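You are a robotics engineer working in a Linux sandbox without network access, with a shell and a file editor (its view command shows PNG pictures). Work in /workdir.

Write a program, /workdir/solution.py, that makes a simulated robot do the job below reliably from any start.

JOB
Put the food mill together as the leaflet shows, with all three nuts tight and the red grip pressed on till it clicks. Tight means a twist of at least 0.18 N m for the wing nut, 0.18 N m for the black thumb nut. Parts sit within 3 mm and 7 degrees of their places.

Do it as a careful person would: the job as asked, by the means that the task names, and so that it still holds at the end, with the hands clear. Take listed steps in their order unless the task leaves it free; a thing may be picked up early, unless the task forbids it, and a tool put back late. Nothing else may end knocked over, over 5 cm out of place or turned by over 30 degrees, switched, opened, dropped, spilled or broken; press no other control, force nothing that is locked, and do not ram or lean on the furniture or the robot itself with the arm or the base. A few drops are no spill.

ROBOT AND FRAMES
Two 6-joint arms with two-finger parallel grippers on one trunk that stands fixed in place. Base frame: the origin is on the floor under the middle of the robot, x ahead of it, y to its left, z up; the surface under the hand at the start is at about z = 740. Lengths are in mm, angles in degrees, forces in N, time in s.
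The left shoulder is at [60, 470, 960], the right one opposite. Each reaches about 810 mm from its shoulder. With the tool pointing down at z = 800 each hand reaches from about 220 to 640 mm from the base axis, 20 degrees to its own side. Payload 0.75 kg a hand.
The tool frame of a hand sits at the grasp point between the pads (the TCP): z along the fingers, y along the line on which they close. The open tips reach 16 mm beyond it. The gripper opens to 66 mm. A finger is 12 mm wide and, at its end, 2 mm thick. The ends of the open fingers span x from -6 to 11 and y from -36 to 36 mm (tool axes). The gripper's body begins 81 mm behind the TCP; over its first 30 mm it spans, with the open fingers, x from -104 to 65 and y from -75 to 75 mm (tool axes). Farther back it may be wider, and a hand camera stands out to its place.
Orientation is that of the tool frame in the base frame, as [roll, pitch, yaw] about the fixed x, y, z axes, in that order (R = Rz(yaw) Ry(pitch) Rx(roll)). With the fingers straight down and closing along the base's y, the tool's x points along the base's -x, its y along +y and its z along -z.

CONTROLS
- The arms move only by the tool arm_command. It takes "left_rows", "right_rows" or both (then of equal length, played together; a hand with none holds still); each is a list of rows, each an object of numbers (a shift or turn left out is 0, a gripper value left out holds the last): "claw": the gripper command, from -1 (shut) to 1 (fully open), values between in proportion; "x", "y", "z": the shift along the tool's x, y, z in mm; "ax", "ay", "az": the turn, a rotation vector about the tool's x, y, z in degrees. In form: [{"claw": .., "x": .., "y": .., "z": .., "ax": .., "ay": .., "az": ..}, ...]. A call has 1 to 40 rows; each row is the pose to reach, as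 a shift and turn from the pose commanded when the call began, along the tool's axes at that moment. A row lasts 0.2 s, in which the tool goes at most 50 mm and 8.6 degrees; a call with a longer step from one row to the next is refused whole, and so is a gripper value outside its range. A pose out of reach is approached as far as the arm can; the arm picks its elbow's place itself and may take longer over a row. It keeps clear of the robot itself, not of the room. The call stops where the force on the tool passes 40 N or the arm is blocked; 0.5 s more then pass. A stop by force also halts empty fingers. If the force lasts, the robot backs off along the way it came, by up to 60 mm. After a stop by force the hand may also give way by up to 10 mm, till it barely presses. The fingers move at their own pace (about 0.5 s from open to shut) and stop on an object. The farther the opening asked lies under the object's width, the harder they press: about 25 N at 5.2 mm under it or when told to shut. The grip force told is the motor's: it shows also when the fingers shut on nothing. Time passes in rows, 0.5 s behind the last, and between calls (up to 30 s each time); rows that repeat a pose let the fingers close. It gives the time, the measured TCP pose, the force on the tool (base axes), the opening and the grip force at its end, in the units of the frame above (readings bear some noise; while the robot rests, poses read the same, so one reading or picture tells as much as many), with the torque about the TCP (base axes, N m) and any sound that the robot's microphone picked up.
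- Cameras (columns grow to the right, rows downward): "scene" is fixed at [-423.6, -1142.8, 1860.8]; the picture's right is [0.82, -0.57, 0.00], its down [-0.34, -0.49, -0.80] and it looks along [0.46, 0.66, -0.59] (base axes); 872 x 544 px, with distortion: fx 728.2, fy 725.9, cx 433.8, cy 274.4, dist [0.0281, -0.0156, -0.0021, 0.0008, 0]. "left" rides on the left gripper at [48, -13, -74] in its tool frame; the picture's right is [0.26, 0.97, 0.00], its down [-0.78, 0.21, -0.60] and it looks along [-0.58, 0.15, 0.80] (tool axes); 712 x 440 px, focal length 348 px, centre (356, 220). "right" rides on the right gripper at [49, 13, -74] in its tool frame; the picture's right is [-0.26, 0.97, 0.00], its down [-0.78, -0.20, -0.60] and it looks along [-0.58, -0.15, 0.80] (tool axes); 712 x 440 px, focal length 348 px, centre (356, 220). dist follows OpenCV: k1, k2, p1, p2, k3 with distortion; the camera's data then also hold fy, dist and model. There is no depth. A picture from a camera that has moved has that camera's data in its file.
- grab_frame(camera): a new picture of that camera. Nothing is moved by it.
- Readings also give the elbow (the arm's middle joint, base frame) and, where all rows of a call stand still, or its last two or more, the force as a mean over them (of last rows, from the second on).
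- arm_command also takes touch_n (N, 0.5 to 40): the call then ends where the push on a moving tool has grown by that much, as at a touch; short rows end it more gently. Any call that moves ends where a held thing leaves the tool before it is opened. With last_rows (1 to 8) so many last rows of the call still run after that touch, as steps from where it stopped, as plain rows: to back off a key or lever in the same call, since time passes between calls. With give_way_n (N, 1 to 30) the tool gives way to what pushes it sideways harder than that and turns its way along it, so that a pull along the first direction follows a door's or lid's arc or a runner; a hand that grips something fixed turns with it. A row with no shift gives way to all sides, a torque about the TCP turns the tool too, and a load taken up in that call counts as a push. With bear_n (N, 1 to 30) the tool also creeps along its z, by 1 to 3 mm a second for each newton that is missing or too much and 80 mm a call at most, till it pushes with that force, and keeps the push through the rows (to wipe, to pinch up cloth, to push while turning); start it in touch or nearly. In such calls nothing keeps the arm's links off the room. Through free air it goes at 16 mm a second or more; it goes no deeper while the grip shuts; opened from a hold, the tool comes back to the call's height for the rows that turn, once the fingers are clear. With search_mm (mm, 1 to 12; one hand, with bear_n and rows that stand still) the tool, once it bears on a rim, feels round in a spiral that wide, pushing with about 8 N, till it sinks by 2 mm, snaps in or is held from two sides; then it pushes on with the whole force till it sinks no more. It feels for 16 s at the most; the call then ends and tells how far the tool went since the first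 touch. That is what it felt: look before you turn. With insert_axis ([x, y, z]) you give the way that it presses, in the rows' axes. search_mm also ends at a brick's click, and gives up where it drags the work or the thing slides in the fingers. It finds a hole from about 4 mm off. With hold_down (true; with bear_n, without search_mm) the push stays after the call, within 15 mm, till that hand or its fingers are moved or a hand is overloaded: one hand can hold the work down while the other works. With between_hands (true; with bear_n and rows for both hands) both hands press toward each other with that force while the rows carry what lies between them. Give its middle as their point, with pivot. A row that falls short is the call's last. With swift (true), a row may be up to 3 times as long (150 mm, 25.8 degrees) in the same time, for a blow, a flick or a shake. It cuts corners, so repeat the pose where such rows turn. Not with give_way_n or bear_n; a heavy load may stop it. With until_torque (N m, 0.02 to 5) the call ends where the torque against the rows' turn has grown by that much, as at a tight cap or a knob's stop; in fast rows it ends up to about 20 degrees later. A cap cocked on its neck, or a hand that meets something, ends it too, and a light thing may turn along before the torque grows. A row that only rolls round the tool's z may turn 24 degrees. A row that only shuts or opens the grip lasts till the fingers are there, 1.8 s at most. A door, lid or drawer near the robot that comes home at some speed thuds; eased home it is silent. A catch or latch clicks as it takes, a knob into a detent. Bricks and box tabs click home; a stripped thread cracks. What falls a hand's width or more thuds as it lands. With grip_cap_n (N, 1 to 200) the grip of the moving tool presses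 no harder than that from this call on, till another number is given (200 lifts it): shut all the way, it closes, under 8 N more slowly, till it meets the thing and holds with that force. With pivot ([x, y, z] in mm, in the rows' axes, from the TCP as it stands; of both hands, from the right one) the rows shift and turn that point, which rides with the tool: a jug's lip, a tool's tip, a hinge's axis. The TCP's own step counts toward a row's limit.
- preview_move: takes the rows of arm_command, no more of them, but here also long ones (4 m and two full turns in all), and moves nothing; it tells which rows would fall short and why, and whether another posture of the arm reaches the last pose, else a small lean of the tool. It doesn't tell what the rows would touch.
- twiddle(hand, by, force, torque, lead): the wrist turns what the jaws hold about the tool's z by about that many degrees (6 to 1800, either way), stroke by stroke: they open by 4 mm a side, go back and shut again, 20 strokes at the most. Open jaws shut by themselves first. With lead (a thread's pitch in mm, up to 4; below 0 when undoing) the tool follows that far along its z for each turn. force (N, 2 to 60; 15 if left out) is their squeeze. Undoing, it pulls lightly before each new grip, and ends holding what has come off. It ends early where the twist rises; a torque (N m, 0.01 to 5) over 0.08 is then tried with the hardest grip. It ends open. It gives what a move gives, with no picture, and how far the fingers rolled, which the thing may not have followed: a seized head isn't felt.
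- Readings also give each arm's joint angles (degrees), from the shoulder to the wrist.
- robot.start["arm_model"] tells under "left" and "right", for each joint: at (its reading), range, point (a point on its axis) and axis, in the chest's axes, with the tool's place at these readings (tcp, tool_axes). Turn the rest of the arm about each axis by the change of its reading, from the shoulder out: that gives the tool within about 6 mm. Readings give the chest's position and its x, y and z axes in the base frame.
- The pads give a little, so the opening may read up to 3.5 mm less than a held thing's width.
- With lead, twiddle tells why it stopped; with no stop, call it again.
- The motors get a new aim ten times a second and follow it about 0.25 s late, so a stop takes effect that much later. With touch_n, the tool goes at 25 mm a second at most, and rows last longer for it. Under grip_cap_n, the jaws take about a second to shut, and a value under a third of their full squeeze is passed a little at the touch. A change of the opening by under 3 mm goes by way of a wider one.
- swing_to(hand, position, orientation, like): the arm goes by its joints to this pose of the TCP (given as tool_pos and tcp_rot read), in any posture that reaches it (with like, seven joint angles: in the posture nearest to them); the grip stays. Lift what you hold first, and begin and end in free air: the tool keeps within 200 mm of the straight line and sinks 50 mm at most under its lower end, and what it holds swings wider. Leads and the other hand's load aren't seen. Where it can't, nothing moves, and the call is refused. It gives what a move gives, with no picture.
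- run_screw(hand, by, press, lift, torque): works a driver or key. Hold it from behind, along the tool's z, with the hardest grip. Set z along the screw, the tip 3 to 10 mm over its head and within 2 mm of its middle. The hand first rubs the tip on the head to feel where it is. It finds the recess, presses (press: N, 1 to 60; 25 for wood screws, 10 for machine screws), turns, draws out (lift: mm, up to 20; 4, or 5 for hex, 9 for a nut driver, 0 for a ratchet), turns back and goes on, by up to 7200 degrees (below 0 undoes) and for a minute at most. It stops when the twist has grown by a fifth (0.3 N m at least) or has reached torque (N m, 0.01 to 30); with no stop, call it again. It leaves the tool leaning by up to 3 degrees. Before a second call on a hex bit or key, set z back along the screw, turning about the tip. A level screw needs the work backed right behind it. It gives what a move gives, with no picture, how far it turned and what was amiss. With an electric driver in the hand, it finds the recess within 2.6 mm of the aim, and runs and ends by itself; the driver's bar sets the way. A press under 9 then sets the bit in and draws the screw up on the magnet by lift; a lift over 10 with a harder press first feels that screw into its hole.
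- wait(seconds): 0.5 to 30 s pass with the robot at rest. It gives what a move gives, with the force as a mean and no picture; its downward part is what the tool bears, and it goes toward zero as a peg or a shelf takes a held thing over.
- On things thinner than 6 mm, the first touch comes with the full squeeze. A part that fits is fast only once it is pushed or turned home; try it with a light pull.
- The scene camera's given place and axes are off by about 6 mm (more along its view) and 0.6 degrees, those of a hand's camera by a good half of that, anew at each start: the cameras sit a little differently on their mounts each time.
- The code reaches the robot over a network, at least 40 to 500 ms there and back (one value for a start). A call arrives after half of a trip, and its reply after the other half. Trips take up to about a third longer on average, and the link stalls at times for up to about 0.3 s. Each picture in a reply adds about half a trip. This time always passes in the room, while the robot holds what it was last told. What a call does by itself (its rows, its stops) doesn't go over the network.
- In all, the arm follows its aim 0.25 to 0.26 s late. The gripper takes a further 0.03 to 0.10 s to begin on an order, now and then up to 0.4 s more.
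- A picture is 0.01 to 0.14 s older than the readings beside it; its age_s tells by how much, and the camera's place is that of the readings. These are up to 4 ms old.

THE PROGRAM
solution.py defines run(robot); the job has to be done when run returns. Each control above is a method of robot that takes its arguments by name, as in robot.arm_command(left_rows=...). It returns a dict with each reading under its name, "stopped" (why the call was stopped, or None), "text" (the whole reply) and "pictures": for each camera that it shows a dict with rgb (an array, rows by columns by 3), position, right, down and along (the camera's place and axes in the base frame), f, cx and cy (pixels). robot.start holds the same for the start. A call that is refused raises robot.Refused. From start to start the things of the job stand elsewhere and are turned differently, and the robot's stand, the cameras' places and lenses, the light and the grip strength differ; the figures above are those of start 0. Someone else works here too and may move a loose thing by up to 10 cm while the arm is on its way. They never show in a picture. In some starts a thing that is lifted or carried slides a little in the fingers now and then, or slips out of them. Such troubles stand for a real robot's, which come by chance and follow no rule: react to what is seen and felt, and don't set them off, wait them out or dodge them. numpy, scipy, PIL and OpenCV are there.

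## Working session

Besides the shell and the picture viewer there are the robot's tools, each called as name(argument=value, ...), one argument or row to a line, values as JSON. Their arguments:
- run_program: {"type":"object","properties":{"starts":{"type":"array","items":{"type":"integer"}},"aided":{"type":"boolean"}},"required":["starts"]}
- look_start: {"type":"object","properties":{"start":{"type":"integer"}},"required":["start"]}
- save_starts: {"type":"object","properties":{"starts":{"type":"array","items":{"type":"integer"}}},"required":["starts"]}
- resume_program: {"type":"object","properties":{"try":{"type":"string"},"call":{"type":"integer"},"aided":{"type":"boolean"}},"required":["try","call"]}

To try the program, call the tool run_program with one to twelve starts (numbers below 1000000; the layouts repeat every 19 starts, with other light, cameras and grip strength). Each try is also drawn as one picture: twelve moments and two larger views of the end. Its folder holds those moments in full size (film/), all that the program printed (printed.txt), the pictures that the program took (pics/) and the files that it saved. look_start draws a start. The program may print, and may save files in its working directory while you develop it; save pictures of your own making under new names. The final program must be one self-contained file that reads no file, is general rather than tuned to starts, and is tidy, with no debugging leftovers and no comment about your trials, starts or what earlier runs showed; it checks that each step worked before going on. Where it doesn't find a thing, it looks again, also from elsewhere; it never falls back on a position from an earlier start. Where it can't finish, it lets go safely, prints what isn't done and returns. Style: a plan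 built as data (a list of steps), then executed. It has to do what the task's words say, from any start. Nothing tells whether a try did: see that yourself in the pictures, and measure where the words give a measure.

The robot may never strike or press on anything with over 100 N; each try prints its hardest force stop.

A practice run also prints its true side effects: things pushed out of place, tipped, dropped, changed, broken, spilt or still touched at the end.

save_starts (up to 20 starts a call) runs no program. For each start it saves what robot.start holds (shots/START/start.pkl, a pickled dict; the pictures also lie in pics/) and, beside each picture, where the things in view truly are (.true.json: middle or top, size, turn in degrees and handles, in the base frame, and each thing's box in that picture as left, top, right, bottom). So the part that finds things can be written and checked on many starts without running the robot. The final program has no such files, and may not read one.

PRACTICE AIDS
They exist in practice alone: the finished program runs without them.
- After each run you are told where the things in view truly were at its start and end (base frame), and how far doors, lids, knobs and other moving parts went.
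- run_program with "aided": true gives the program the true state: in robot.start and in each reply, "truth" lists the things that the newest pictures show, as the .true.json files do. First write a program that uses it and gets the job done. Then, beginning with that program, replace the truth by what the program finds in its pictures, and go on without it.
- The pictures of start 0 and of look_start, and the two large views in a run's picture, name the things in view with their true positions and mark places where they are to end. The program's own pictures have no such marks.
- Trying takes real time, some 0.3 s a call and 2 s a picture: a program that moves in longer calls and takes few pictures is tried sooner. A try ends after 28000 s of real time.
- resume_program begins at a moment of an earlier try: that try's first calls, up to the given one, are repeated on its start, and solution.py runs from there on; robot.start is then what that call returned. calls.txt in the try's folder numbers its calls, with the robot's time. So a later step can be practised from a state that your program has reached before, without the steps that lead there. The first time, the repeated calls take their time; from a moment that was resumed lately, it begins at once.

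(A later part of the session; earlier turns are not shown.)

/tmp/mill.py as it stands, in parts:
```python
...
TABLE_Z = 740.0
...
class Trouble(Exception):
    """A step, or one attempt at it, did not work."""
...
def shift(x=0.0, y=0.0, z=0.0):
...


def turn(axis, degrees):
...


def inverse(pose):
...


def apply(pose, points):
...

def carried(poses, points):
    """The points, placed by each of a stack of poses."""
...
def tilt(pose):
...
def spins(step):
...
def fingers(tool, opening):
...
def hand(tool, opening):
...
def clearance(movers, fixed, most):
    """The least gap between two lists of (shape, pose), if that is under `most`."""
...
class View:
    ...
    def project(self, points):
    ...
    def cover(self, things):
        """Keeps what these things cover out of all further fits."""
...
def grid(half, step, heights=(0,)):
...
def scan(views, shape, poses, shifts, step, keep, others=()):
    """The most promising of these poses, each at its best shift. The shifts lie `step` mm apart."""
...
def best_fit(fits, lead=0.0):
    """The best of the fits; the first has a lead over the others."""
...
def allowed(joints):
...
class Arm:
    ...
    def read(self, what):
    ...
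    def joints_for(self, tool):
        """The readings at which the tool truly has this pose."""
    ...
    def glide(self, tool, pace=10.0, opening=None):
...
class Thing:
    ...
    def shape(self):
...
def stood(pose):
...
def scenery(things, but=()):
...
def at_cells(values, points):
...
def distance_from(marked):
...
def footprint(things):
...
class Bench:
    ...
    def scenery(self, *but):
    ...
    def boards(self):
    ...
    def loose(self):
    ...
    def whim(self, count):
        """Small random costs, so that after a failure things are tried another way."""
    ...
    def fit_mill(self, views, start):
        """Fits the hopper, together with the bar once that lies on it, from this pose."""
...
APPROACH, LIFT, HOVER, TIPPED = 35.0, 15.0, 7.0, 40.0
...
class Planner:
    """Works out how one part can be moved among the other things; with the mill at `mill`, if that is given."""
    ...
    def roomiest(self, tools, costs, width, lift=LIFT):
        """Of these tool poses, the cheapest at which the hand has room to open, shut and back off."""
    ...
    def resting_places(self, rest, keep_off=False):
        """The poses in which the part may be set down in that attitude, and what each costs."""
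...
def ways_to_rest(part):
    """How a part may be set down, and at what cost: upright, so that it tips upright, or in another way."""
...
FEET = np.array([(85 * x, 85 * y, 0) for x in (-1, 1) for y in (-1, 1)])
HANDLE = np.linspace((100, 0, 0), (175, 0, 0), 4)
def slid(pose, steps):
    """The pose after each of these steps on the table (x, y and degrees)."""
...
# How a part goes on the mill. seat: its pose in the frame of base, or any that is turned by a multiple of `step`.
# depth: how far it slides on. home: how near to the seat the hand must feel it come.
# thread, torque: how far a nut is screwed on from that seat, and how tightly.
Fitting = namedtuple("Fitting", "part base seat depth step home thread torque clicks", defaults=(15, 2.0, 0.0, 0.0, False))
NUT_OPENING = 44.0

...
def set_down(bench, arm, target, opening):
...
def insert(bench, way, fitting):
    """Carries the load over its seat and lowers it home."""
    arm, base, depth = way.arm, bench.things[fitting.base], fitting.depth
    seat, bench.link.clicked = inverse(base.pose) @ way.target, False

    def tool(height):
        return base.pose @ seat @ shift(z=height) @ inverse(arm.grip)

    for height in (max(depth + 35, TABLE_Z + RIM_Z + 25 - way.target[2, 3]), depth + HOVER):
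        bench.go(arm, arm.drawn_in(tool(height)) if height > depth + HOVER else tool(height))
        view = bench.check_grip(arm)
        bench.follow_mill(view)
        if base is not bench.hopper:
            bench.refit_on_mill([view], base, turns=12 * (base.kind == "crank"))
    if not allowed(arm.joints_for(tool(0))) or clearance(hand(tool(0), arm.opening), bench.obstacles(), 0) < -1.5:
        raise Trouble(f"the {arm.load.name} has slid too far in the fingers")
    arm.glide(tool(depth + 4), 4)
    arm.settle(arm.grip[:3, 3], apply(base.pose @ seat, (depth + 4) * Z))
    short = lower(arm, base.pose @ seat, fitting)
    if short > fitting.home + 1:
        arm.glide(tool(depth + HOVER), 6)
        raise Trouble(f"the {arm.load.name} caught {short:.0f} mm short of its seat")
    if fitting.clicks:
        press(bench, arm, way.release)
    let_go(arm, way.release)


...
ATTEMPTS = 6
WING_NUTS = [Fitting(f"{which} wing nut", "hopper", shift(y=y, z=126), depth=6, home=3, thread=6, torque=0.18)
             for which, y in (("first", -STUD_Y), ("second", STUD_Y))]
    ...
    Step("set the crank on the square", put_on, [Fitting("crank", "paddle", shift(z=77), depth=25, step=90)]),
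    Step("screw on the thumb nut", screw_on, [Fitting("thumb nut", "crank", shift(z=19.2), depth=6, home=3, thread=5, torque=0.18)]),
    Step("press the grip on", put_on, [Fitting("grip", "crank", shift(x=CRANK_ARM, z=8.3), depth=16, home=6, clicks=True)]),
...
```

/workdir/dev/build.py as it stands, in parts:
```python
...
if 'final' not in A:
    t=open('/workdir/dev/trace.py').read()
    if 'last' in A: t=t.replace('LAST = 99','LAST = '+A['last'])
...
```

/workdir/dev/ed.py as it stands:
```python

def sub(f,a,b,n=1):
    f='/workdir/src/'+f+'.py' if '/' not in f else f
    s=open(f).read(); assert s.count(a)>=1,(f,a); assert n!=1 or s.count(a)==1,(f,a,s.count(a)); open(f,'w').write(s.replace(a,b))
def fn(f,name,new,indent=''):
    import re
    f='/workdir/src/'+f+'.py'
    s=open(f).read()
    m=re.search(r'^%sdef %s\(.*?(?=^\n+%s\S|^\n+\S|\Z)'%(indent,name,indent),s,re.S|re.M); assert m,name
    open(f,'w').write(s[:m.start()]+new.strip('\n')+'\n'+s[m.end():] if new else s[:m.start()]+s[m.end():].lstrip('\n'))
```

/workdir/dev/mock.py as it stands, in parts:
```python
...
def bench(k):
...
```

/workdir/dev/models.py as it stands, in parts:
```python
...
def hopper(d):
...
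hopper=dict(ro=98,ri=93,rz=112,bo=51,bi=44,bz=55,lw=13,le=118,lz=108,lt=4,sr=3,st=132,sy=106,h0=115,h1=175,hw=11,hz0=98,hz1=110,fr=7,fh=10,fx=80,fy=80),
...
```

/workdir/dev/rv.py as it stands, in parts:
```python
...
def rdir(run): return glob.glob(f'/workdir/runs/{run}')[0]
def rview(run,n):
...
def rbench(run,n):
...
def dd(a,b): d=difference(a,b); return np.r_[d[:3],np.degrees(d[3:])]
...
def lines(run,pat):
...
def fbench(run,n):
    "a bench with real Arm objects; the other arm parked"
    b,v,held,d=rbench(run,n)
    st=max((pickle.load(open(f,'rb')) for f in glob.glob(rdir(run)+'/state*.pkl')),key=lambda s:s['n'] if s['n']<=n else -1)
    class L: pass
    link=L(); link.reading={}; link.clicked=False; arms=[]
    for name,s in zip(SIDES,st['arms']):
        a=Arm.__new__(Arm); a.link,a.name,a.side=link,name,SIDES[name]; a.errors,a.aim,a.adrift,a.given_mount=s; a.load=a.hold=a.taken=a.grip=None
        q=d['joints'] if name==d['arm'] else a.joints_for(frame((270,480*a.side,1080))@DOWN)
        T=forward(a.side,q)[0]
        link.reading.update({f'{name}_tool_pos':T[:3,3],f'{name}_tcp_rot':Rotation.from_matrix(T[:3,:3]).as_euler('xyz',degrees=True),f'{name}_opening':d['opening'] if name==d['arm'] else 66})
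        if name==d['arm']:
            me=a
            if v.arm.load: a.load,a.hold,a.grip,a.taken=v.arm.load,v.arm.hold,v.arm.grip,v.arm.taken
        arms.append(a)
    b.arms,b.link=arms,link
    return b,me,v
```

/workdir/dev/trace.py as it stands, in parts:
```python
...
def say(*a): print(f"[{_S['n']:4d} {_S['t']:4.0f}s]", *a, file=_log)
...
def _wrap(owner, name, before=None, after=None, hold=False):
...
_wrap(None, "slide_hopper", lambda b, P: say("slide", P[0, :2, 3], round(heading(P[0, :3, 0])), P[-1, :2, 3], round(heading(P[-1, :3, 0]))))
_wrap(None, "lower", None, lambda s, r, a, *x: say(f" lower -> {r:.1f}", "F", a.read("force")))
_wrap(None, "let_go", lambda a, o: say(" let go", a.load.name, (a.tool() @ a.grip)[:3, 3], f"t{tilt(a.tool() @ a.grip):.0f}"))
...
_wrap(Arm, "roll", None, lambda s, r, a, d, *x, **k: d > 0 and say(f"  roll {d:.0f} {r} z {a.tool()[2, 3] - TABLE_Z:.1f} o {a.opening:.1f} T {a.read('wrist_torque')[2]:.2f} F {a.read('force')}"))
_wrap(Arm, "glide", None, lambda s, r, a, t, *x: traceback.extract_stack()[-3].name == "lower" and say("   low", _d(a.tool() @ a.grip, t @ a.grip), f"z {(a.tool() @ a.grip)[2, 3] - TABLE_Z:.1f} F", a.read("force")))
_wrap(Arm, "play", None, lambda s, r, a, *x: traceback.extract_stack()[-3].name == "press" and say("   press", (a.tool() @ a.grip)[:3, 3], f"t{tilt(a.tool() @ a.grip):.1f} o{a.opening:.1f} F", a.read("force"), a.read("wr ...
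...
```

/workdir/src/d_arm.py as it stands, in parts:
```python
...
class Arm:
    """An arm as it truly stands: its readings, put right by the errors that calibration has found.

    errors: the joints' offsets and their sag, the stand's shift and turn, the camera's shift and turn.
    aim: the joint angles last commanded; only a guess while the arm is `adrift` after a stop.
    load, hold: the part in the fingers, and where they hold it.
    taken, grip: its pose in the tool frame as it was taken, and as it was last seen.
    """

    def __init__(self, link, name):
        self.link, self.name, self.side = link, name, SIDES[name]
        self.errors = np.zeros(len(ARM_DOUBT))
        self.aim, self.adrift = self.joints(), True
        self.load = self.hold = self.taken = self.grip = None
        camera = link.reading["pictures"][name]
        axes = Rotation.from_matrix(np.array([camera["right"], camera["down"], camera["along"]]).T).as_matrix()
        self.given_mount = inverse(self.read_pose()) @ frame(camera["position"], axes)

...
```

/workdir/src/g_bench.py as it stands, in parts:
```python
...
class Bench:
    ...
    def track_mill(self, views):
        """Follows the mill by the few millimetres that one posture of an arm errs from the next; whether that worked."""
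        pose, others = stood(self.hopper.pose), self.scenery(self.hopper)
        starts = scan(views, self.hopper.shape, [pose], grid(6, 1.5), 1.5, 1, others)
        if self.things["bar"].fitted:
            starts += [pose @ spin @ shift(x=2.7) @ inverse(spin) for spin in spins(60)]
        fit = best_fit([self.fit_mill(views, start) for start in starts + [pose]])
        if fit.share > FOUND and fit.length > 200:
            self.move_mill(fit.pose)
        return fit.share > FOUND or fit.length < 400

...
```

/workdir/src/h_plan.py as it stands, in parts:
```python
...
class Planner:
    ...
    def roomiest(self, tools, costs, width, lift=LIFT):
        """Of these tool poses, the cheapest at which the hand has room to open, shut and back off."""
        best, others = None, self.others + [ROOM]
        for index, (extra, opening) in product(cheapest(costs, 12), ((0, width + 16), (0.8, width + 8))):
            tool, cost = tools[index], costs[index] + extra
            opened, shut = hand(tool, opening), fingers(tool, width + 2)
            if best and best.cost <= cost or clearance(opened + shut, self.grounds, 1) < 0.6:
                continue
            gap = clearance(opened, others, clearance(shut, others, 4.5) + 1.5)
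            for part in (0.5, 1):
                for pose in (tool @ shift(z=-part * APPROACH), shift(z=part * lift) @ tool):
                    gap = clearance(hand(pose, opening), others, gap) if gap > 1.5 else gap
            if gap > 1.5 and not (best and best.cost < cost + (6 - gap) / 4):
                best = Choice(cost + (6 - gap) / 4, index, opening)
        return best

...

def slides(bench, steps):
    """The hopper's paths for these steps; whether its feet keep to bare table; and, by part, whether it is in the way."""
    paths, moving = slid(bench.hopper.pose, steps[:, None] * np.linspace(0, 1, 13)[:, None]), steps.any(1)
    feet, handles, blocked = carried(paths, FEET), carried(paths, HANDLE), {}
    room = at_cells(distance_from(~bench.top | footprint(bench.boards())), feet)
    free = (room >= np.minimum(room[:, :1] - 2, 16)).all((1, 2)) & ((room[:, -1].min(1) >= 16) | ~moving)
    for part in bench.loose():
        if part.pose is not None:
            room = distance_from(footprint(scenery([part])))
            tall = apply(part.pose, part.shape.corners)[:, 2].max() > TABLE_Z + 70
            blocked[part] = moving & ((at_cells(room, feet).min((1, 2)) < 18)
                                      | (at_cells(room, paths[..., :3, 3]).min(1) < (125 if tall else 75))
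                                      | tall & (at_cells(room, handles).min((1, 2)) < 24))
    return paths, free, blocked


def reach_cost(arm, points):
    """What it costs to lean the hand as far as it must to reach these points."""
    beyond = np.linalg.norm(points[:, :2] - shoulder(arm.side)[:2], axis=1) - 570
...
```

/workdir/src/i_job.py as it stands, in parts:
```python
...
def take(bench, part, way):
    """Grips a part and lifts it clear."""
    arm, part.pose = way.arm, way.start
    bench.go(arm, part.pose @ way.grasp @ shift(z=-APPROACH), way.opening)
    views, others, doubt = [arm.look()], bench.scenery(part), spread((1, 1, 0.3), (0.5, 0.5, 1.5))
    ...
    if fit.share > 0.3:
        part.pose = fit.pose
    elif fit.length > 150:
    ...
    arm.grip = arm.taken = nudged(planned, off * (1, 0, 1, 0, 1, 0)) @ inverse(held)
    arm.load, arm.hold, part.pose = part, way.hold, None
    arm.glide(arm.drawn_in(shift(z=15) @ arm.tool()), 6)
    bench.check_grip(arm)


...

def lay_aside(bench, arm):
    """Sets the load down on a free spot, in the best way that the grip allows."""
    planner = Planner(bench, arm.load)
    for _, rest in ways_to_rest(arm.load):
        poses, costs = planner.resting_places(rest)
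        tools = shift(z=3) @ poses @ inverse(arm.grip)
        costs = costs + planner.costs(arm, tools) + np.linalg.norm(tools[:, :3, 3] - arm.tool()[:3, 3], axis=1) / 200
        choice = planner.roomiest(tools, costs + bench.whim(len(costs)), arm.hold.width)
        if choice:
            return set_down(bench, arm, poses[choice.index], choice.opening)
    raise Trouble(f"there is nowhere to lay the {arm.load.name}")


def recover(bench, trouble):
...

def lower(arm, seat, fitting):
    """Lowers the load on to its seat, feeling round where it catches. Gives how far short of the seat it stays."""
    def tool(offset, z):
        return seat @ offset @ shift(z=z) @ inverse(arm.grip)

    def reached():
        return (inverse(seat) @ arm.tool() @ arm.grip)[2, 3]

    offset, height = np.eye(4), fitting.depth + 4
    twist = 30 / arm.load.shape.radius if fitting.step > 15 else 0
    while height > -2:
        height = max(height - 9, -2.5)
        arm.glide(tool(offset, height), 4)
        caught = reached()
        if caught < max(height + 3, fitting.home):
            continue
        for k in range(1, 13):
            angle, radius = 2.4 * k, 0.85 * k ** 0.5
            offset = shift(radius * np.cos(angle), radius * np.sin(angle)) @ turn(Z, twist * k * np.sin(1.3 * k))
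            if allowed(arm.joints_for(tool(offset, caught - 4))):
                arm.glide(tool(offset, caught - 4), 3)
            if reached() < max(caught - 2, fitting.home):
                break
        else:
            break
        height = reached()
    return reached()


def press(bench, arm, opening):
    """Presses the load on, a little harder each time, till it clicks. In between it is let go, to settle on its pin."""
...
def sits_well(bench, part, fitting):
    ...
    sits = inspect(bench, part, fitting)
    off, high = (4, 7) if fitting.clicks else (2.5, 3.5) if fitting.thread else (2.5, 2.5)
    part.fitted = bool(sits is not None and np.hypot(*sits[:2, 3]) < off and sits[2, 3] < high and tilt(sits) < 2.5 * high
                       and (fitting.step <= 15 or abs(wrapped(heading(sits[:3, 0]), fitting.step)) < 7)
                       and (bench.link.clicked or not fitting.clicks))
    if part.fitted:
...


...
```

```bash
cd /workdir; cp -r src /tmp/src_032; python - <<'E'
import sys; sys.path.insert(0,'dev')
from ed import *
sub('h_plan','''            opened, shut = hand(tool, opening), fingers(tool, width + 2)
            if best and best.cost <= cost or clearance(opened + shut, self.grounds, 1) < 0.6:
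                continue
            gap = clearance(opened, others, clearance(shut, others, 4.5) + 1.5)
''','''            opened = hand(tool, opening)
            if best and best.cost <= cost or clearance(opened + fingers(tool, width + 2), self.grounds, 1) < 0.6:
                continue
            gap = clearance(opened, others, clearance(fingers(tool, width - 3), others, 5) + 1)
''')
fn('h_plan','slides','''
def slides(bench, steps):
    """The hopper's paths for these steps; whether its feet keep to bare table; and, by part, whether it is in the way."""
    def nears(points, marked, limit):
        room = at_cells(distance_from(marked), points)
        return (room < np.minimum(room[:, :1] - 2, limit)).any((1, 2))

    paths, moving = slid(bench.hopper.pose, steps[:, None] * np.linspace(0, 1, 13)[:, None]), steps.any(1)
    feet, handles, blocked = carried(paths, FEET), carried(paths, HANDLE), {}
    uneven = ~bench.top | footprint(bench.boards())
    free = ~nears(feet, uneven, 16) & ((at_cells(distance_from(uneven), feet[:, -1]).min(1) >= 16) | ~moving)
    for part in bench.loose():
        if part.pose is not None:
            marked, top = footprint(scenery([part])), apply(part.pose, part.shape.corners)[:, 2].max() - TABLE_Z
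            blocked[part] = (nears(feet, marked, 18) | nears(handles, marked, 24 * (top > 85))
                             | nears(paths[..., None, :3, 3], marked, min(45 + 0.75 * top, 125) * (top > 34)))
    return paths, free, blocked
''')
sub('i_job','''    arm.load, arm.hold, part.pose = part, way.hold, None
''','''    arm.load, arm.hold, arm.origin, part.pose = part, way.hold, part.pose, None
''')
sub('d_arm','self.load = self.hold = self.taken = self.grip = None','self.load = self.hold = self.origin = self.taken = self.grip = None')
sub('d_arm','load, hold: the part in the fingers, and where they hold it.','load, hold, origin: the part in the fingers, where they hold it, and the pose from which they took it.')
fn('i_job','lay_aside','''
def lay_aside(bench, arm):
    """Sets the load down on a free spot, in the best way that the grip allows, or else where it came from."""
    planner = Planner(bench, arm.load)
    for drop, (_, rest) in product((0, 5), ways_to_rest(arm.load)):
        poses, costs = planner.resting_places(rest)
        tools = shift(z=drop + 3) @ poses @ inverse(arm.grip)
        costs = costs + planner.costs(arm, tools) + np.linalg.norm(tools[:, :3, 3] - arm.tool()[:3, 3], axis=1) / 200
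        choice = planner.roomiest(tools, costs + bench.whim(len(costs)), arm.hold.width)
        if choice:
            return set_down(bench, arm, shift(z=drop) @ poses[choice.index], choice.opening)
    set_down(bench, arm, arm.origin, arm.hold.width + 8)
''')
fn('i_job','lower','''
def lower(arm, seat, fitting):
    """Lowers the load on to its seat, feeling round where it catches. Gives how far short of the seat it stays."""
    def move(z):
        tool = seat @ offset @ shift(z=z) @ inverse(arm.grip)
        if allowed(arm.joints_for(tool)):
            arm.glide(tool, 4)
        return (inverse(seat) @ arm.tool() @ arm.grip)[2, 3]

    offset, height = np.eye(4), fitting.depth + 4
    twist = 30 / arm.load.shape.radius if fitting.step > 15 else 0
    while height > -2:
        height = max(height - 9, -2.5)
        reached = caught = move(height)
        if caught < max(height + 3, 1 if fitting.thread else fitting.home):
            continue
        for k in range(1, 13 if caught < fitting.home + 1 or fitting.clicks else 25):
            size = (k - 1) % 12 + 1
            if k > 12:
                move(caught + 1.5)
            offset = turn(Z, 137 * k) @ shift(x=0.85 * size ** 0.5) @ turn(Z, twist * size * np.sin(1.3 * k) - 137 * k)
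            if k > 12:
                move(caught + 1.5)
            height = reached = move(caught - 4)
            if reached < caught - 2 or reached < fitting.home <= caught:
                break
        else:
            break
    return reached
''')
sub('i_job','''    off, high = (4, 7) if fitting.clicks else (2.5, 3.5) if fitting.thread else (2.5, 2.5)
    part.fitted = bool(sits is not None and np.hypot(*sits[:2, 3]) < off and sits[2, 3] < high and tilt(sits) < 2.5 * high
''','''    off, high = (4, 7) if fitting.clicks else (2.5, 3.5) if fitting.thread else (2.5, 2.5)
    part.fitted = bool(sits is not None and np.hypot(*sits[:2, 3]) < off and sits[2, 3] < high
                       and sits[2, 3] + part.shape.radius * np.sin(np.radians(tilt(sits))) < high + 3
''')
E
grep -n "inspect" runs/03[12]_*/trace.txt | sed -E 's/.*runs\///; s/\/trace.txt:[0-9]+:\[ *[0-9]+ +[0-9]+s\]//; s/ +/ /g' | grep -E "bar|disc|paddle" | sed -E 's/\] .*len[0-9]+/]/' | cut -c1-130 | head -70
```

```text
031_start57 inspect disc [ -0.4 -0.5 0.3 -0.3 0.7 -16.2] | true-off [6.1 1.7 0.2] tilt 0 z [784.0, 803.0]
031_start57 inspect paddle [ -0.8 -0.1 -0.2 -0.2 -0.1 -15.4] | true-off [5.3 2.2 0.6] tilt 0 z [787.0, 889.0]
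031_start58 inspect disc [ -0.4 0.6 0.1 0.8 0.2 -14.9] | true-off [-1. 1.3 0.9] tilt 0 z [784.0, 803.0]
031_start58 inspect paddle [ -0. 0.8 -0.4 -0.2 -0.1 -73.2] | true-off [-3. 1. 1.2] tilt 0 z [787.0, 889.0]
031_start59 inspect disc [ -0.1 -1. 1.1 -1.5 -1.6 134.9] | true-off [-1.8 2.5 1.4] tilt 0 z [784.0, 803.0]
031_start59 inspect paddle [ -0.1 1.1 -0.4 0.2 -0.4 104.8] | true-off [-2. 2.4 0.6] tilt 0 z [787.0, 889.0]
031_start59 inspect bar [-0.6 0.3 0.8 0.9 0.8 -0.7] | true-off [-2.7 4. 1.3] tilt 0 z [852.0, 860.0]
031_start61 inspect disc [ -0.7 -0.2 -0.2 -0.3 0.2 120.6] | true-off [ 0.1 2.6 -0.9] tilt 0 z [784.0, 803.0]
031_start61 inspect paddle [ -0.9 -0.3 -0.5 -0.2 0.1 -149.2] | true-off [ 0.3 2.4 -0. ] tilt 0 z [787.0, 889.0]
031_start61 inspect bar [ -0.5 0.6 0.6 -0.1 -1.9 -180. ] | true-off [-0.2 2.7 0.8] tilt 0 z [852.0, 860.0]
031_start62 inspect disc [ 0.2 -0.2 -0.3 -0.4 0.4 -15.2] | true-off [-4.8 -3.2 -0.7] tilt 0 z [784.0, 803.0]
031_start62 inspect paddle [ 0.6 0.5 -0.7 -0.2 -0.3 -90.5] | true-off [-5.8 -4.1 0. ] tilt 0 z [787.0, 889.0]
031_start62 inspect bar [ 1.2 -0.5 0.6 1.7 -0. 0.1] | true-off [-5.7 -2.9 1.1] tilt 0 z [852.0, 860.0]
031_start63 inspect disc [ 0. 0.3 0. -0. 0.4 150.5] | true-off [-4.4 5.4 0.6] tilt 0 z [784.0, 803.0]
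031_start63 inspect paddle [ 0.1 -0.1 -0.3 -0.2 0.2 -106.6] | true-off [-3.8 5.2 1. ] tilt 0 z [787.0, 889.0]
031_start63 inspect bar [ -0.3 0.8 1.2 0.2 -0.9 179.9] | true-off [-4.4 5.1 2.1] tilt 0 z [852.0, 860.0]
031_start64 inspect disc [ -0.3 -0.4 0.4 -0.3 0.5 -45.8] | true-off [ 1.7 3.6 -0.3] tilt 0 z [784.0, 803.0]
031_start64 inspect paddle [ -0.3 -0.3 -0.3 0.1 -0.1 150.4] | true-off [ 1.2 1.8 -0.1] tilt 0 z [787.0, 889.0]
031_start64 inspect bar [ 1.1 -0.7 0.6 0.3 -1.9 -179.9] | true-off [1.4 3.2 0.3] tilt 0 z [852.0, 860.0]
031_start68 inspect disc [-0.2 0. 0.5 -0.4 -2.5 -0.6] | true-off [-0.9 4.1 0.1] tilt 0 z [784.0, 803.0]
031_start68 inspect paddle [ 1. 0.2 -0.1 0.1 0. -149.4] | true-off [1.2 3. 0.6] tilt 0 z [787.0, 889.0]
031_start71 inspect disc [ -0.3 0.6 0.3 0.1 0.5 -30. ] | true-off [ 2.8 0.2 -0.2] tilt 0 z [784.0, 803.0]
031_start71 inspect paddle [ -1. -0.3 0.2 -0.2 -0. -72.5] | true-off [2.1 0.5 0.5] tilt 0 z [787.0, 889.0]
031_start71 inspect bar [ 1.2 0.3 0.4 -0.5 -1.3 -179.9] | true-off [1.8 0.3 0.7] tilt 0 z [852.0, 860.0]
031_start74 inspect disc [ -1. -0.3 1.1 -1.7 0.1 -31.4] | true-off [6.9 2.7 0.4] tilt 0 z [784.0, 803.0]
031_start74 inspect paddle [ 0. 0.1 -0.5 -0.3 -0.4 179.5] | true-off [6. 2.1 0.6] tilt 0 z [787.0, 889.0]
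031_start74 inspect bar [ -0.4 0.5 0.6 -0.5 -2.1 -179.9] | true-off [6.4 1.8 1.4] tilt 0 z [852.0, 860.0]
031_start75 inspect disc [ 0. -0.1 0.1 0.9 -2.4 148.6] | true-off [-0.1 3. 0.2] tilt 0 z [784.0, 803.0]
031_start75 inspect paddle [ 0.1 0.7 -0.7 -0.2 -0. -152. ] | true-off [-0.3 1.5 0.9] tilt 0 z [787.0, 889.0]
031_start75 inspect bar [ -1. -0.1 0.6 0.6 2.3 179.7] | true-off [0.5 1.4 1.7] tilt 0 z [852.0, 860.0]
032_start63 inspect disc [ 0.2 0.4 0. 0.6 0.1 -149.4] | true-off [-4.3 5. 0.5] tilt 0 z [784.0, 803.0]
032_start63 inspect paddle [ 0.3 0.2 -0.4 -0.2 0.4 -164.8] | true-off [-4. 5.5 0.9] tilt 0 z [787.0, 889.0]
032_start63 inspect bar [ -1.4 0.5 0.6 -0.6 -1.1 179.5] | true-off [-4.3 5.8 1.5] tilt 0 z [852.0, 860.0]
032_start77 inspect disc [ -0.2 0.3 0.5 -2.3 -1.3 -14.6] | true-off [-4. 2.1 0.1] tilt 0 z [784.0, 803.0]
032_start77 inspect paddle [ 1.3 -1. 0.2 -0. -0.5 -75. ] | true-off [-3.7 0.7 1.1] tilt 0 z [787.0, 889.0]
032_start77 inspect bar [ -0.2 -0.1 0.5 -0.5 -2.8 -179.7] | true-off [-3. 1. 2.1] tilt 0 z [852.0, 860.0]
032_start79 inspect disc [ -0.4 0.2 0. -0.4 0.1 -15.4] | true-off [-1.4 0.6 0.2] tilt 0 z [784.0, 803.0]
032_start79 inspect paddle [ -0.3 0.3 -0.3 0.3 0.2 -119.9] | true-off [-0.1 1.1 0.7] tilt 0 z [787.0, 889.0]
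032_start84 inspect disc [ 0. 0.2 0.3 -2. -1.5 -15. ] | true-off [ 1.1 -2. -0.2] tilt 0 z [784.0, 803.0]
032_start84 inspect paddle [ 0.2 0.5 -0. 0.2 -0.2 -178.9] | true-off [ 2.7 -2.3 0.8] tilt 0 z [787.0, 889.0]
032_start84 inspect bar [ 0.9 -0.4 0.6 0.1 -0.1 -179.9] | true-off [ 1.2 -1.5 0.7] tilt 0 z [852.0, 860.0]
032_start85 inspect disc [ 1.4 -0.7 -0.1 -0.4 0.8 -46.1] | true-off [ 0.9 -1.7 -0.1] tilt 0 z [784.0, 803.0]
032_start85 inspect paddle [ -1.6 0.1 -0.6 -0.2 -0.3 104.9] | true-off [ 1.1 -1.7 -0.4] tilt 0 z [787.0, 889.0]
032_start86 inspect disc [ 0.2 -0.5 0.2 -0.1 -0. -30.5] | true-off [ 2.6 -8.5 -0.5] tilt 0 z [784.0, 803.0]
032_start86 inspect paddle [ 0.7 0.1 -0.2 0.1 0. -179. ] | true-off [ 2.4 -8.5 -0.1] tilt 0 z [787.0, 889.0]
032_start86 inspect bar [ 1.1 -0.7 0.8 0.1 3.3 179.8] | true-off [ 2.7 -8.1 0.8] tilt 0 z [852.0, 860.0]
032_start87 inspect disc [ 0.1 0. 0.3 -1. -0.4 0.6] | true-off [0.9 3.2 0.6] tilt 0 z [784.0, 803.0]
032_start87 inspect paddle [ -1.1 0.5 -0.2 -0.2 0. -149.9] | true-off [0.5 3.3 0.7] tilt 0 z [787.0, 889.0]
032_start87 inspect bar [ 0.3 -0.8 -1.8 -0.6 -11.9 -179.6] | true-off [ 1.6 1.6 -1.4] tilt 0 z [852.0, 860.0]
032_start87 inspect bar [ 0.6 0.3 0.2 0.3 -2.3 -179.9] | true-off [1.7 2.2 1.1] tilt 0 z [852.0, 860.0]
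032_start88 inspect disc [ 0.2 0.1 0.3 -2.1 -0.2 -30.2] | true-off [ 0.4 1.8 -0.3] tilt 0 z [784.0, 803.0]
032_start88 inspect paddle [ 0.2 0. -0.3 0.1 -0.2 14.3] | true-off [ 1.2 -0.3 0.6] tilt 0 z [787.0, 889.0]
032_start88 inspect bar [ 1. -1. 0.4 0.3 -1. 179.9] | true-off [ 0.2 -0. 1.4] tilt 0 z [852.0, 860.0]
032_start90 inspect disc [ -0.4 0.7 0. -0.1 0.4 -29.8] | true-off [1.6 1.6 0. ] tilt 0 z [784.0, 803.0]
032_start90 inspect paddle [ -0.4 0.6 -0.5 0. 0.1 -75. ] | true-off [1.2 1.6 0.4] tilt 0 z [787.0, 889.0]
032_start90 inspect bar [ 1.2 0. 1. -0.3 1.5 179.8] | true-off [1.8 1.2 1. ] tilt 0 z [852.0, 860.0]
032_start91 inspect disc [ 0.3 0.3 0.3 -0.3 -0.1 -44.9] | true-off [ 2. -2.2 0.1] tilt 0 z [784.0, 803.0]
032_start91 inspect paddle [ 0.1 0.2 -0.6 0.1 -0.2 104.9] | true-off [ 2.4 -2.4 -0.1] tilt 0 z [787.0, 889.0]
032_start91 inspect bar [ 1.2 -0.6 0.6 0.4 -0.1 0.2] | true-off [ 2.5 -2.5 0.8] tilt 0 z [852.0, 860.0]
032_start92 inspect disc [ 1.5 -0.3 -0.2 -0.8 0.5 -179.7] | true-off [ 1.7 -3.2 -0.2] tilt 0 z [784.0, 803.0]
032_start92 inspect paddle [ -0.2 1.7 -0.7 -0.3 -0.2 -45.9] | true-off [ 1.5 -3.6 0.1] tilt 0 z [787.0, 889.0]
032_start92 inspect bar [ -1. 0.1 -0.3 -0.3 1.2 179.7] | true-off [ 1.8 -3.7 0.4] tilt 0 z [852.0, 860.0]
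```

```bash
cd /workdir; python - <<'E'
import sys; sys.path.insert(0,'dev')
from ed import *
fn('i_job','lower','''
def lower(arm, seat, fitting):
    """Lowers the load on to its seat. Where it catches it is slid round in a spiral, then dabbed down along that."""
    def move(offset, *heights):
        for z in heights:
            tool = seat @ offset @ shift(z=z) @ inverse(arm.grip)
            if allowed(arm.joints_for(tool)):
                arm.glide(tool, 4)
        return (inverse(seat) @ arm.tool() @ arm.grip)[2, 3]

    twist = 30 / arm.load.shape.radius if fitting.step > 15 else 0
    spiral = [turn(Z, 137 * k) @ shift(x=0.85 * k ** 0.5) @ turn(Z, twist * k * np.sin(1.3 * k) - 137 * k) for k in range(1, 13)]
    offset, aim = np.eye(4), fitting.depth + 4
    while aim > -2:
        aim = max(aim - 9, -2.5)
        height = caught = move(offset, aim)
        if caught > max(aim + 3, fitting.home):
            for lifts, offset in product(([], [caught + 1.5])[:1 if caught < fitting.home + SLACK else 2], spiral):
                aim = height = move(offset, *lifts, caught - 4)
                if height < max(caught - 2, fitting.home):
                    break
            else:
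                break
    if height > fitting.home + SLACK:
        move(offset, fitting.depth + HOVER)
        raise Trouble(f"the {arm.load.name} caught {height:.0f} mm short of its seat")
''')
sub('i_job','''    short = lower(arm, base.pose @ seat, fitting)
    if short > fitting.home + 1:
        arm.glide(tool(depth + HOVER), 6)
        raise Trouble(f"the {arm.load.name} caught {short:.0f} mm short of its seat")
''','''    lower(arm, base.pose @ seat, fitting)
''')
sub('i_job','''# depth: how far it slides on. home: how near to the seat the hand must feel it come.
''','''# depth: how far it slides on. home: how near to the seat it slides freely; the hand may misjudge that by SLACK.
''')
sub('i_job','defaults=(15, 2.0, 0.0, 0.0, False))\nNUT_OPENING = 44.0','defaults=(15, 1.0, 0.0, 0.0, False))\nSLACK, NUT_OPENING = 2.5, 44.0')
sub('i_job','depth=6, home=3, thread=6','depth=6, thread=6')
sub('i_job','depth=6, home=3, thread=5','depth=6, thread=5')
sub('i_job','''                       and sits[2, 3] + part.shape.radius * np.sin(np.radians(tilt(sits))) < high + 3
''','''                       and (apply(sits, part.shape.corners) - part.shape.corners)[:, 2].max() < high + 2.5
''')
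sub('/workdir/dev/trace.py','''_wrap(None, "lower", None, lambda s, r, a, *x: say(f" lower -> {r:.1f}", "F", a.read("force")))''','''_wrap(None, "lower", None, lambda s, r, a, seat, *x: say(f" lower -> {(inverse(seat) @ a.tool() @ a.grip)[2, 3]:.1f}", "F", a.read("force")))''')
sub('/workdir/dev/trace.py','''traceback.extract_stack()[-3].name == "lower" and''','''traceback.extract_stack()[-3].name == "move" and''')
sub('/workdir/dev/rv.py','a.load=a.hold=a.taken=a.grip=None','a.load=a.hold=a.origin=a.taken=a.grip=None')
E
cat dev/load.py; grep -n " track " runs/03[12]_*/trace.txt | wc -l; grep -n " track " runs/03[12]_*/trace.txt | head -5
```

```text
import glob,sys
sys.path.insert(0,'/workdir/dev')
SRC=''.join(open(f).read() for f in sorted(glob.glob('/workdir/src/*.py')))
open('/tmp/mill.py','w').write(SRC); sys.path.insert(0,'/tmp')
from mill import *
import pickle
from sheet import sheet
np.set_printoptions(precision=2,suppress=True,linewidth=170)
def draw(v,items,scale=1,crop=None,gamma=1,others=(),in_hand=False,cloud=False):
    im=cv2.resize((255*(v.rgb/255.)**gamma).astype(np.uint8),None,fx=scale,fy=scale,interpolation=cv2.INTER_CUBIC)
    for i,(sh,p) in enumerate(items):
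        u=v.project(apply(p,sh.cloud)) if cloud else v.outline(sh,p,items[:i]+items[i+1:]+list(others),not in_hand).pixels
        for x,y in ((u+.5)*scale-.5).clip(-50,5000): cv2.circle(im,(int(x*4),int(y*4)),2,(0,255,0),-1,cv2.LINE_AA,2)
    return im if crop is None else im[crop[1]*scale:crop[3]*scale,crop[0]*scale:crop[2]*scale]
def eul(T): return Rotation.from_matrix(T[:3,:3]).as_euler('xyz',degrees=True)
411
runs/031_start57/trace.txt:15:[  73  142s]  track True [-0.7  0.4  1.1 -0.2  0.1 -0. ] 0.84 0.87 len1054
runs/031_start57/trace.txt:17:[  76  145s]  track True [-0.  0.  0. -0. -0. -0.] 0.54 0.87 len1054
runs/031_start57/trace.txt:31:[ 108  198s]  track True [ 0.7 -0.1  0.6 -0.2 -0.  -0.2] 0.79 0.78 len969
runs/031_start57/trace.txt:34:[ 111  201s]  track True [ 0.   0.4 -0.2  0.3 -0.  -0. ] 0.79 0.79 len1933
runs/031_start57/trace.txt:50:[ 135  244s]  track True [-0.   0.2 -0.5 -0.1  0.1  0. ] 0.81 0.81 len993
```

```bash
cd /workdir; cat > dev/trk.py <<'E'
import sys,time,os
from rv import *
import mill
runs=sorted(os.path.basename(d) for d in glob.glob('/workdir/runs/03[12]_*'))
runs=runs[int(sys.argv[1])::2]
out=[]
for run in runs:
    for n,l in lines(run,' track '):
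        if not os.path.exists(f'{rdir(run)}/ov/{n:04d}.pkl'): continue
        b,v,held,d=rbench(run,n)
        v.cover(held)
        pose,others=stood(b.hopper.pose),b.scenery(b.hopper)
        t=time.time()
        starts=scan([v],b.hopper.shape,[pose],grid(6,1.5),1.5,1,others)
        extra=[pose@spin@shift(x=2.7)@inverse(spin) for spin in spins(60)]
        f0=[b.fit_mill([v],s) for s in starts+[pose]]
        f1=[b.fit_mill([v],s) for s in extra]
        t1=time.time()
        st2=scan([v],b.hopper.shape,[shift(z=z)@pose for z in (-2.5,2.5)],grid(6,1.5),1.5,2,others)
        f2=[b.fit_mill([v],s) for s in st2]
        bar=b.things['bar'].fitted
        old=best_fit(f0+f1*bar); new=best_fit(f0+f1*bar+f2); al=best_fit(f0+f1+f2); nz=best_fit(f0+f2)
        out.append((run,n,bar,old.share,new.share,al.share,nz.share,old.length,dd(old.pose,pose),dd(al.pose,pose)))
pickle.dump(out,open(f'/tmp/trk{sys.argv[1]}.pkl','wb'))
E
export OMP_NUM_THREADS=1 OPENBLAS_NUM_THREADS=1; cd dev; python -c "import load"; (timeout 560 python trk.py 0 & sleep 2; timeout 555 python trk.py 1; wait); python - <<'E'
import pickle,numpy as np
np.set_printoptions(precision=1,suppress=True,linewidth=200)
R=pickle.load(open('/tmp/trk0.pkl','rb'))+pickle.load(open('/tmp/trk1.pkl','rb'))
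print(len(R),np.percentile([r[3] for r in R],[1,5,10,50]),np.percentile([r[5] for r in R],[1,5,10,50]))
for r in R:
    if r[5]>min(r[3],r[6])+.03 or r[5]<.55: print(r[0],r[1],r[2],'old %.2f new %.2f all %.2f noextra %.2f len %d'%r[3:8],r[8][:3],r[9][:3])
E
```

```text
411 [0.3 0.5 0.6 0.7] [0.4 0.5 0.6 0.7]
031_start57 76 False old 0.51 new 0.51 all 0.51 noextra 0.51 len 71 [1.5 5.4 0.1] [1.5 5.4 0.1]
031_start59 92 False old 0.34 new 0.41 all 0.41 noextra 0.41 len 84 [-5.2 -2.8 -0.1] [-4.8 -1.2  2.5]
031_start59 368 True old 0.52 new 0.70 all 0.70 noextra 0.70 len 2301 [-0.8 -3.4 -1.4] [-0.6 -4.5 -2.7]
031_start59 371 True old 0.54 new 0.68 all 0.68 noextra 0.68 len 2444 [-0.7 -2.1 -1.2] [ 0.1 -1.6 -2.1]
031_start62 118 False old 0.17 new 0.44 all 0.44 noextra 0.44 len 76 [1.3 0.8 0.5] [ 4.5  5.9 -2.5]
031_start62 421 True old 0.84 new 0.84 all 0.84 noextra 0.73 len 1740 [-1.1 -0.9  0.4] [-1.1 -0.9  0.4]
031_start62 550 True old 0.72 new 0.72 all 0.72 noextra 0.68 len 589 [ 0.2 -3.2 -0. ] [ 0.2 -3.2 -0. ]
031_start64 123 False old 0.33 new 0.51 all 0.51 noextra 0.51 len 48 [-4.3 -0.6  0. ] [-5.3 -7.3  2.8]
031_start64 489 True old 0.66 new 0.66 all 0.66 noextra 0.60 len 1891 [-0.1  0.8 -0.3] [-0.1  0.8 -0.3]
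031_start64 566 True old 0.67 new 0.67 all 0.67 noextra 0.60 len 977 [-1.2 -1.   0.5] [-1.2 -1.   0.5]
031_start74 98 False old 0.47 new 0.47 all 0.48 noextra 0.47 len 177 [-0.1 -2.1  0.3] [ 0.1 -1.5  0.5]
032_start63 91 False old 0.54 new 0.54 all 0.54 noextra 0.54 len 1648 [0.4 0.2 1.2] [0.4 0.2 1.2]
032_start63 268 True old 0.81 new 0.81 all 0.81 noextra 0.65 len 205 [ 0.2 -2.2  0.6] [ 0.2 -2.2  0.6]
032_start63 343 True old 0.00 new 0.00 all 0.00 noextra 0.00 len 0 [-6. -6.  0.] [-6. -6.  0.]
032_start79 117 False old 0.49 new 0.49 all 0.49 noextra 0.49 len 60 [2.5 6.5 0.1] [2.5 6.5 0.1]
032_start79 177 False old 0.68 new 0.72 all 0.72 noextra 0.72 len 1580 [-1.5  1.3  1.2] [-2.4  2.1  2. ]
032_start85 92 False old 0.56 new 0.86 all 0.86 noextra 0.86 len 1015 [ 2.1 -0.1 -1. ] [-0.6 -1.   1.9]
032_start85 202 False old 0.48 new 0.63 all 0.63 noextra 0.63 len 1080 [ 3.2  2.3 -0. ] [0.5 0.2 2.3]
032_start87 96 False old 0.44 new 0.44 all 0.44 noextra 0.44 len 93 [3.  4.4 0. ] [3.  4.4 0. ]
032_start91 156 False old 0.55 new 0.55 all 0.55 noextra 0.55 len 70 [3.2 5.9 0. ] [3.2 5.9 0. ]
032_start91 214 False old 0.81 new 0.83 all 0.85 noextra 0.83 len 1072 [-0.2 -0.5  0.2] [-0.2 -0.5  0.3]
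032_start91 296 True old 0.67 new 0.74 all 0.74 noextra 0.74 len 1576 [1.2 0.3 1.3] [0.4 0.1 2.2]
032_start91 472 True old 0.53 new 0.67 all 0.67 noextra 0.67 len 2092 [ 3.1 -0.7  1.2] [ 0.6 -0.2  3.5]
032_start91 504 True old 0.53 new 0.68 all 0.68 noextra 0.68 len 1973 [ 3.  -0.8  1. ] [ 0.5 -0.1  3.4]
031_start58 97 False old 0.53 new 0.53 all 0.53 noextra 0.53 len 120 [3.5 4.2 0.1] [ 4.9  4.6 -2.4]
031_start61 123 False old 0.52 new 0.52 all 0.52 noextra 0.52 len 56 [ 5.   4.6 -0.1] [ 5.   4.6 -0.1]
031_start61 188 False old 0.89 new 0.90 all 0.92 noextra 0.90 len 890 [ 0.4 -0.1 -0.1] [ 0.4 -0.  -0.1]
031_start61 454 True old 0.77 new 0.77 all 0.77 noextra 0.61 len 1660 [0.4 0.5 3.4] [0.4 0.5 3.4]
031_start63 91 False old 0.46 new 0.57 all 0.57 noextra 0.57 len 64 [-4.7 -2.9 -0. ] [-5.7 -8.3  2.8]
031_start63 234 True old 0.54 new 0.54 all 0.54 noextra 0.53 len 55 [ 1.4 -1.8  0.1] [ 1.4 -1.8  0.1]
031_start63 323 True old 0.00 new 0.00 all 0.00 noextra 0.00 len 0 [-6. -6.  0.] [-6. -6.  0.]
031_start63 458 True old 0.51 new 0.51 all 0.51 noextra 0.51 len 2054 [0.9 1.1 0.8] [0.9 1.1 0.8]
031_start68 96 False old 0.38 new 0.38 all 0.47 noextra 0.38 len 120 [-5.3 -2.7 -0.5] [-0.2 -2.8  0.2]
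031_start71 98 False old 0.52 new 0.54 all 0.54 noextra 0.54 len 86 [0.9 6.1 0.2] [0.3 5.5 2.4]
031_start71 240 True old 0.66 new 0.69 all 0.69 noextra 0.69 len 1221 [-0.4  0.6  0.7] [ 1.2 -3.5  1.5]
031_start75 140 False old 0.53 new 0.58 all 0.58 noextra 0.58 len 75 [-4.4 -2.8  0.1] [2.2 4.7 2.5]
032_start77 99 False old 0.32 new 0.53 all 0.53 noextra 0.53 len 65 [-4.3 -2.  -0. ] [-6.3 -6.4  2.7]
032_start77 573 True old 0.55 new 0.62 all 0.62 noextra 0.62 len 1878 [0.8 0.2 2.2] [ 0.4 -0.2  2.3]
032_start84 100 False old 0.54 new 0.54 all 0.54 noextra 0.54 len 120 [0.5 5.7 0. ] [0.5 5.7 0. ]
032_start84 506 True old 0.58 new 0.70 all 0.70 noextra 0.70 len 1694 [0.3 0.2 2.6] [-0.4 -0.7  3. ]
032_start86 125 False old 0.40 new 0.40 all 0.40 noextra 0.40 len 64 [-3.4 -5.1 -0.1] [-3.4 -5.1 -0.1]
032_start86 199 False old 0.52 new 0.52 all 0.54 noextra 0.52 len 1515 [ 0.9 -0.1  1.3] [ 0.9 -0.   1.3]
032_start88 146 False old 0.31 new 0.48 all 0.48 noextra 0.48 len 173 [-6.5 -7.  -0. ] [-5.8 -7.3  2.6]
032_start88 246 False old 0.70 new 0.73 all 0.77 noextra 0.73 len 1308 [-0.4 -0.7  0.8] [-0.4 -0.5  0.7]
032_start90 114 False old 0.45 new 0.49 all 0.49 noextra 0.49 len 88 [-5.7 -2.1  0.1] [-6.  -3.2 -2.5]
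032_start92 119 False old 0.46 new 0.47 all 0.47 noextra 0.47 len 97 [6.5 2.5 0. ] [ 6.8  3.4 -2.5]
032_start92 152 False old 0.60 new 0.81 all 0.81 noextra 0.81 len 974 [-0.3 -1.7 -0.4] [0.2 1.3 1.6]
032_start92 229 False old 0.69 new 0.69 all 0.75 noextra 0.69 len 1437 [0.3 0.7 0.5] [0.2 0.8 0.5]
032_start92 232 False old 0.68 new 0.71 all 0.73 noextra 0.71 len 1506 [-0.4 -0.2  0.8] [-0.5 -0.2  0.8]
```

```bash
cd /workdir; python - <<'E'
import sys; sys.path.insert(0,'dev')
from ed import *
sub('g_bench','''        starts = scan(views, self.hopper.shape, [pose], grid(6, 1.5), 1.5, 1, others)
        if self.things["bar"].fitted:
            starts += [pose @ spin @ shift(x=2.7) @ inverse(spin) for spin in spins(60)]
        fit = best_fit([self.fit_mill(views, start) for start in starts + [pose]])
''','''        starts = scan(views, self.hopper.shape, [shift(z=z) @ pose for z in (0, -2.5, 2.5)], grid(6, 1.5), 1.5, 3, others)
        starts += [pose @ spin @ shift(x=2.7) @ inverse(spin) for spin in spins(60)]
        fit = best_fit([self.fit_mill(views, start) for start in [pose] + starts], lead=0.02)
''')
E
cat > dev/thumb.py <<'E'
import sys,os
from rv import *
def thumbviews():
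    out=[]
    for dname in sorted(glob.glob('/workdir/runs/03[12]_*')):
        run=os.path.basename(dname)
        for n,l in lines(run,' grip o2[45]'):
            if not os.path.exists(f'{dname}/ov/{n:04d}.pkl'): continue
            v,d=rview(run,n)
            if d['load'] and d['load'][0]=='thumb nut': out.append((run,n))
    return out
if __name__=='__main__':
    T=thumbviews(); print(len(T),T)
    ims=[]
    for run,n in [T[i] for i in map(int,sys.argv[1:])]:
        b,v,held,d=rbench(run,n)
        c=v.project(apply(v.tool@v.arm.taken,[0,0,8])); x,y=int(c[0]),int(c[1])
        im=(255*(v.rgb[y-70:y+70,x-75:x+75]/255.)**.55).astype(np.uint8)
        ims.append(cv2.resize(im,None,fx=3.3,fy=3.3,interpolation=cv2.INTER_CUBIC))
    cv2.imwrite('/tmp/a.png',np.vstack([np.hstack(ims[i:i+3]) for i in range(0,len(ims),3)])[:,:,::-1])
E
cd dev; python thumb.py 0 5 11 20 27 35
```

```text
50 [('031_start59', 469), ('031_start59', 472), ('031_start59', 475), ('031_start61', 532), ('031_start61', 535), ('031_start61', 538), ('031_start62', 449), ('031_start62', 452), ('031_start62', 455), ('031_start63', 431), ('031_start63', 434), ('031_start63', 437), ('031_start64', 449), ('031_start64', 452), ('031_start64', 455), ('031_start74', 496), ('031_start74', 499), ('031_start74', 502), ('031_start75', 487), ('031_start75', 490), ('031_start75', 493), ('032_start63', 465), ('032_start63', 468), ('032_start63', 471), ('032_start77', 567), ('032_start77', 570), ('032_start77', 573), ('032_start84', 501), ('032_start84', 503), ('032_start84', 506), ('032_start86', 458), ('032_start86', 462), ('032_start86', 465), ('032_start87', 479), ('032_start87', 483), ('032_start87', 486), ('032_start88', 539), ('032_start88', 542), ('032_start88', 545), ('032_start90', 463), ('032_start90',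 466), ('032_start90', 469), ('032_start91', 91), ('032_start91', 96), ('032_start91', 498), ('032_start91', 501), ('032_start91', 504), ('032_start92', 451), ('032_start92', 455), ('032_start92', 458)]
```

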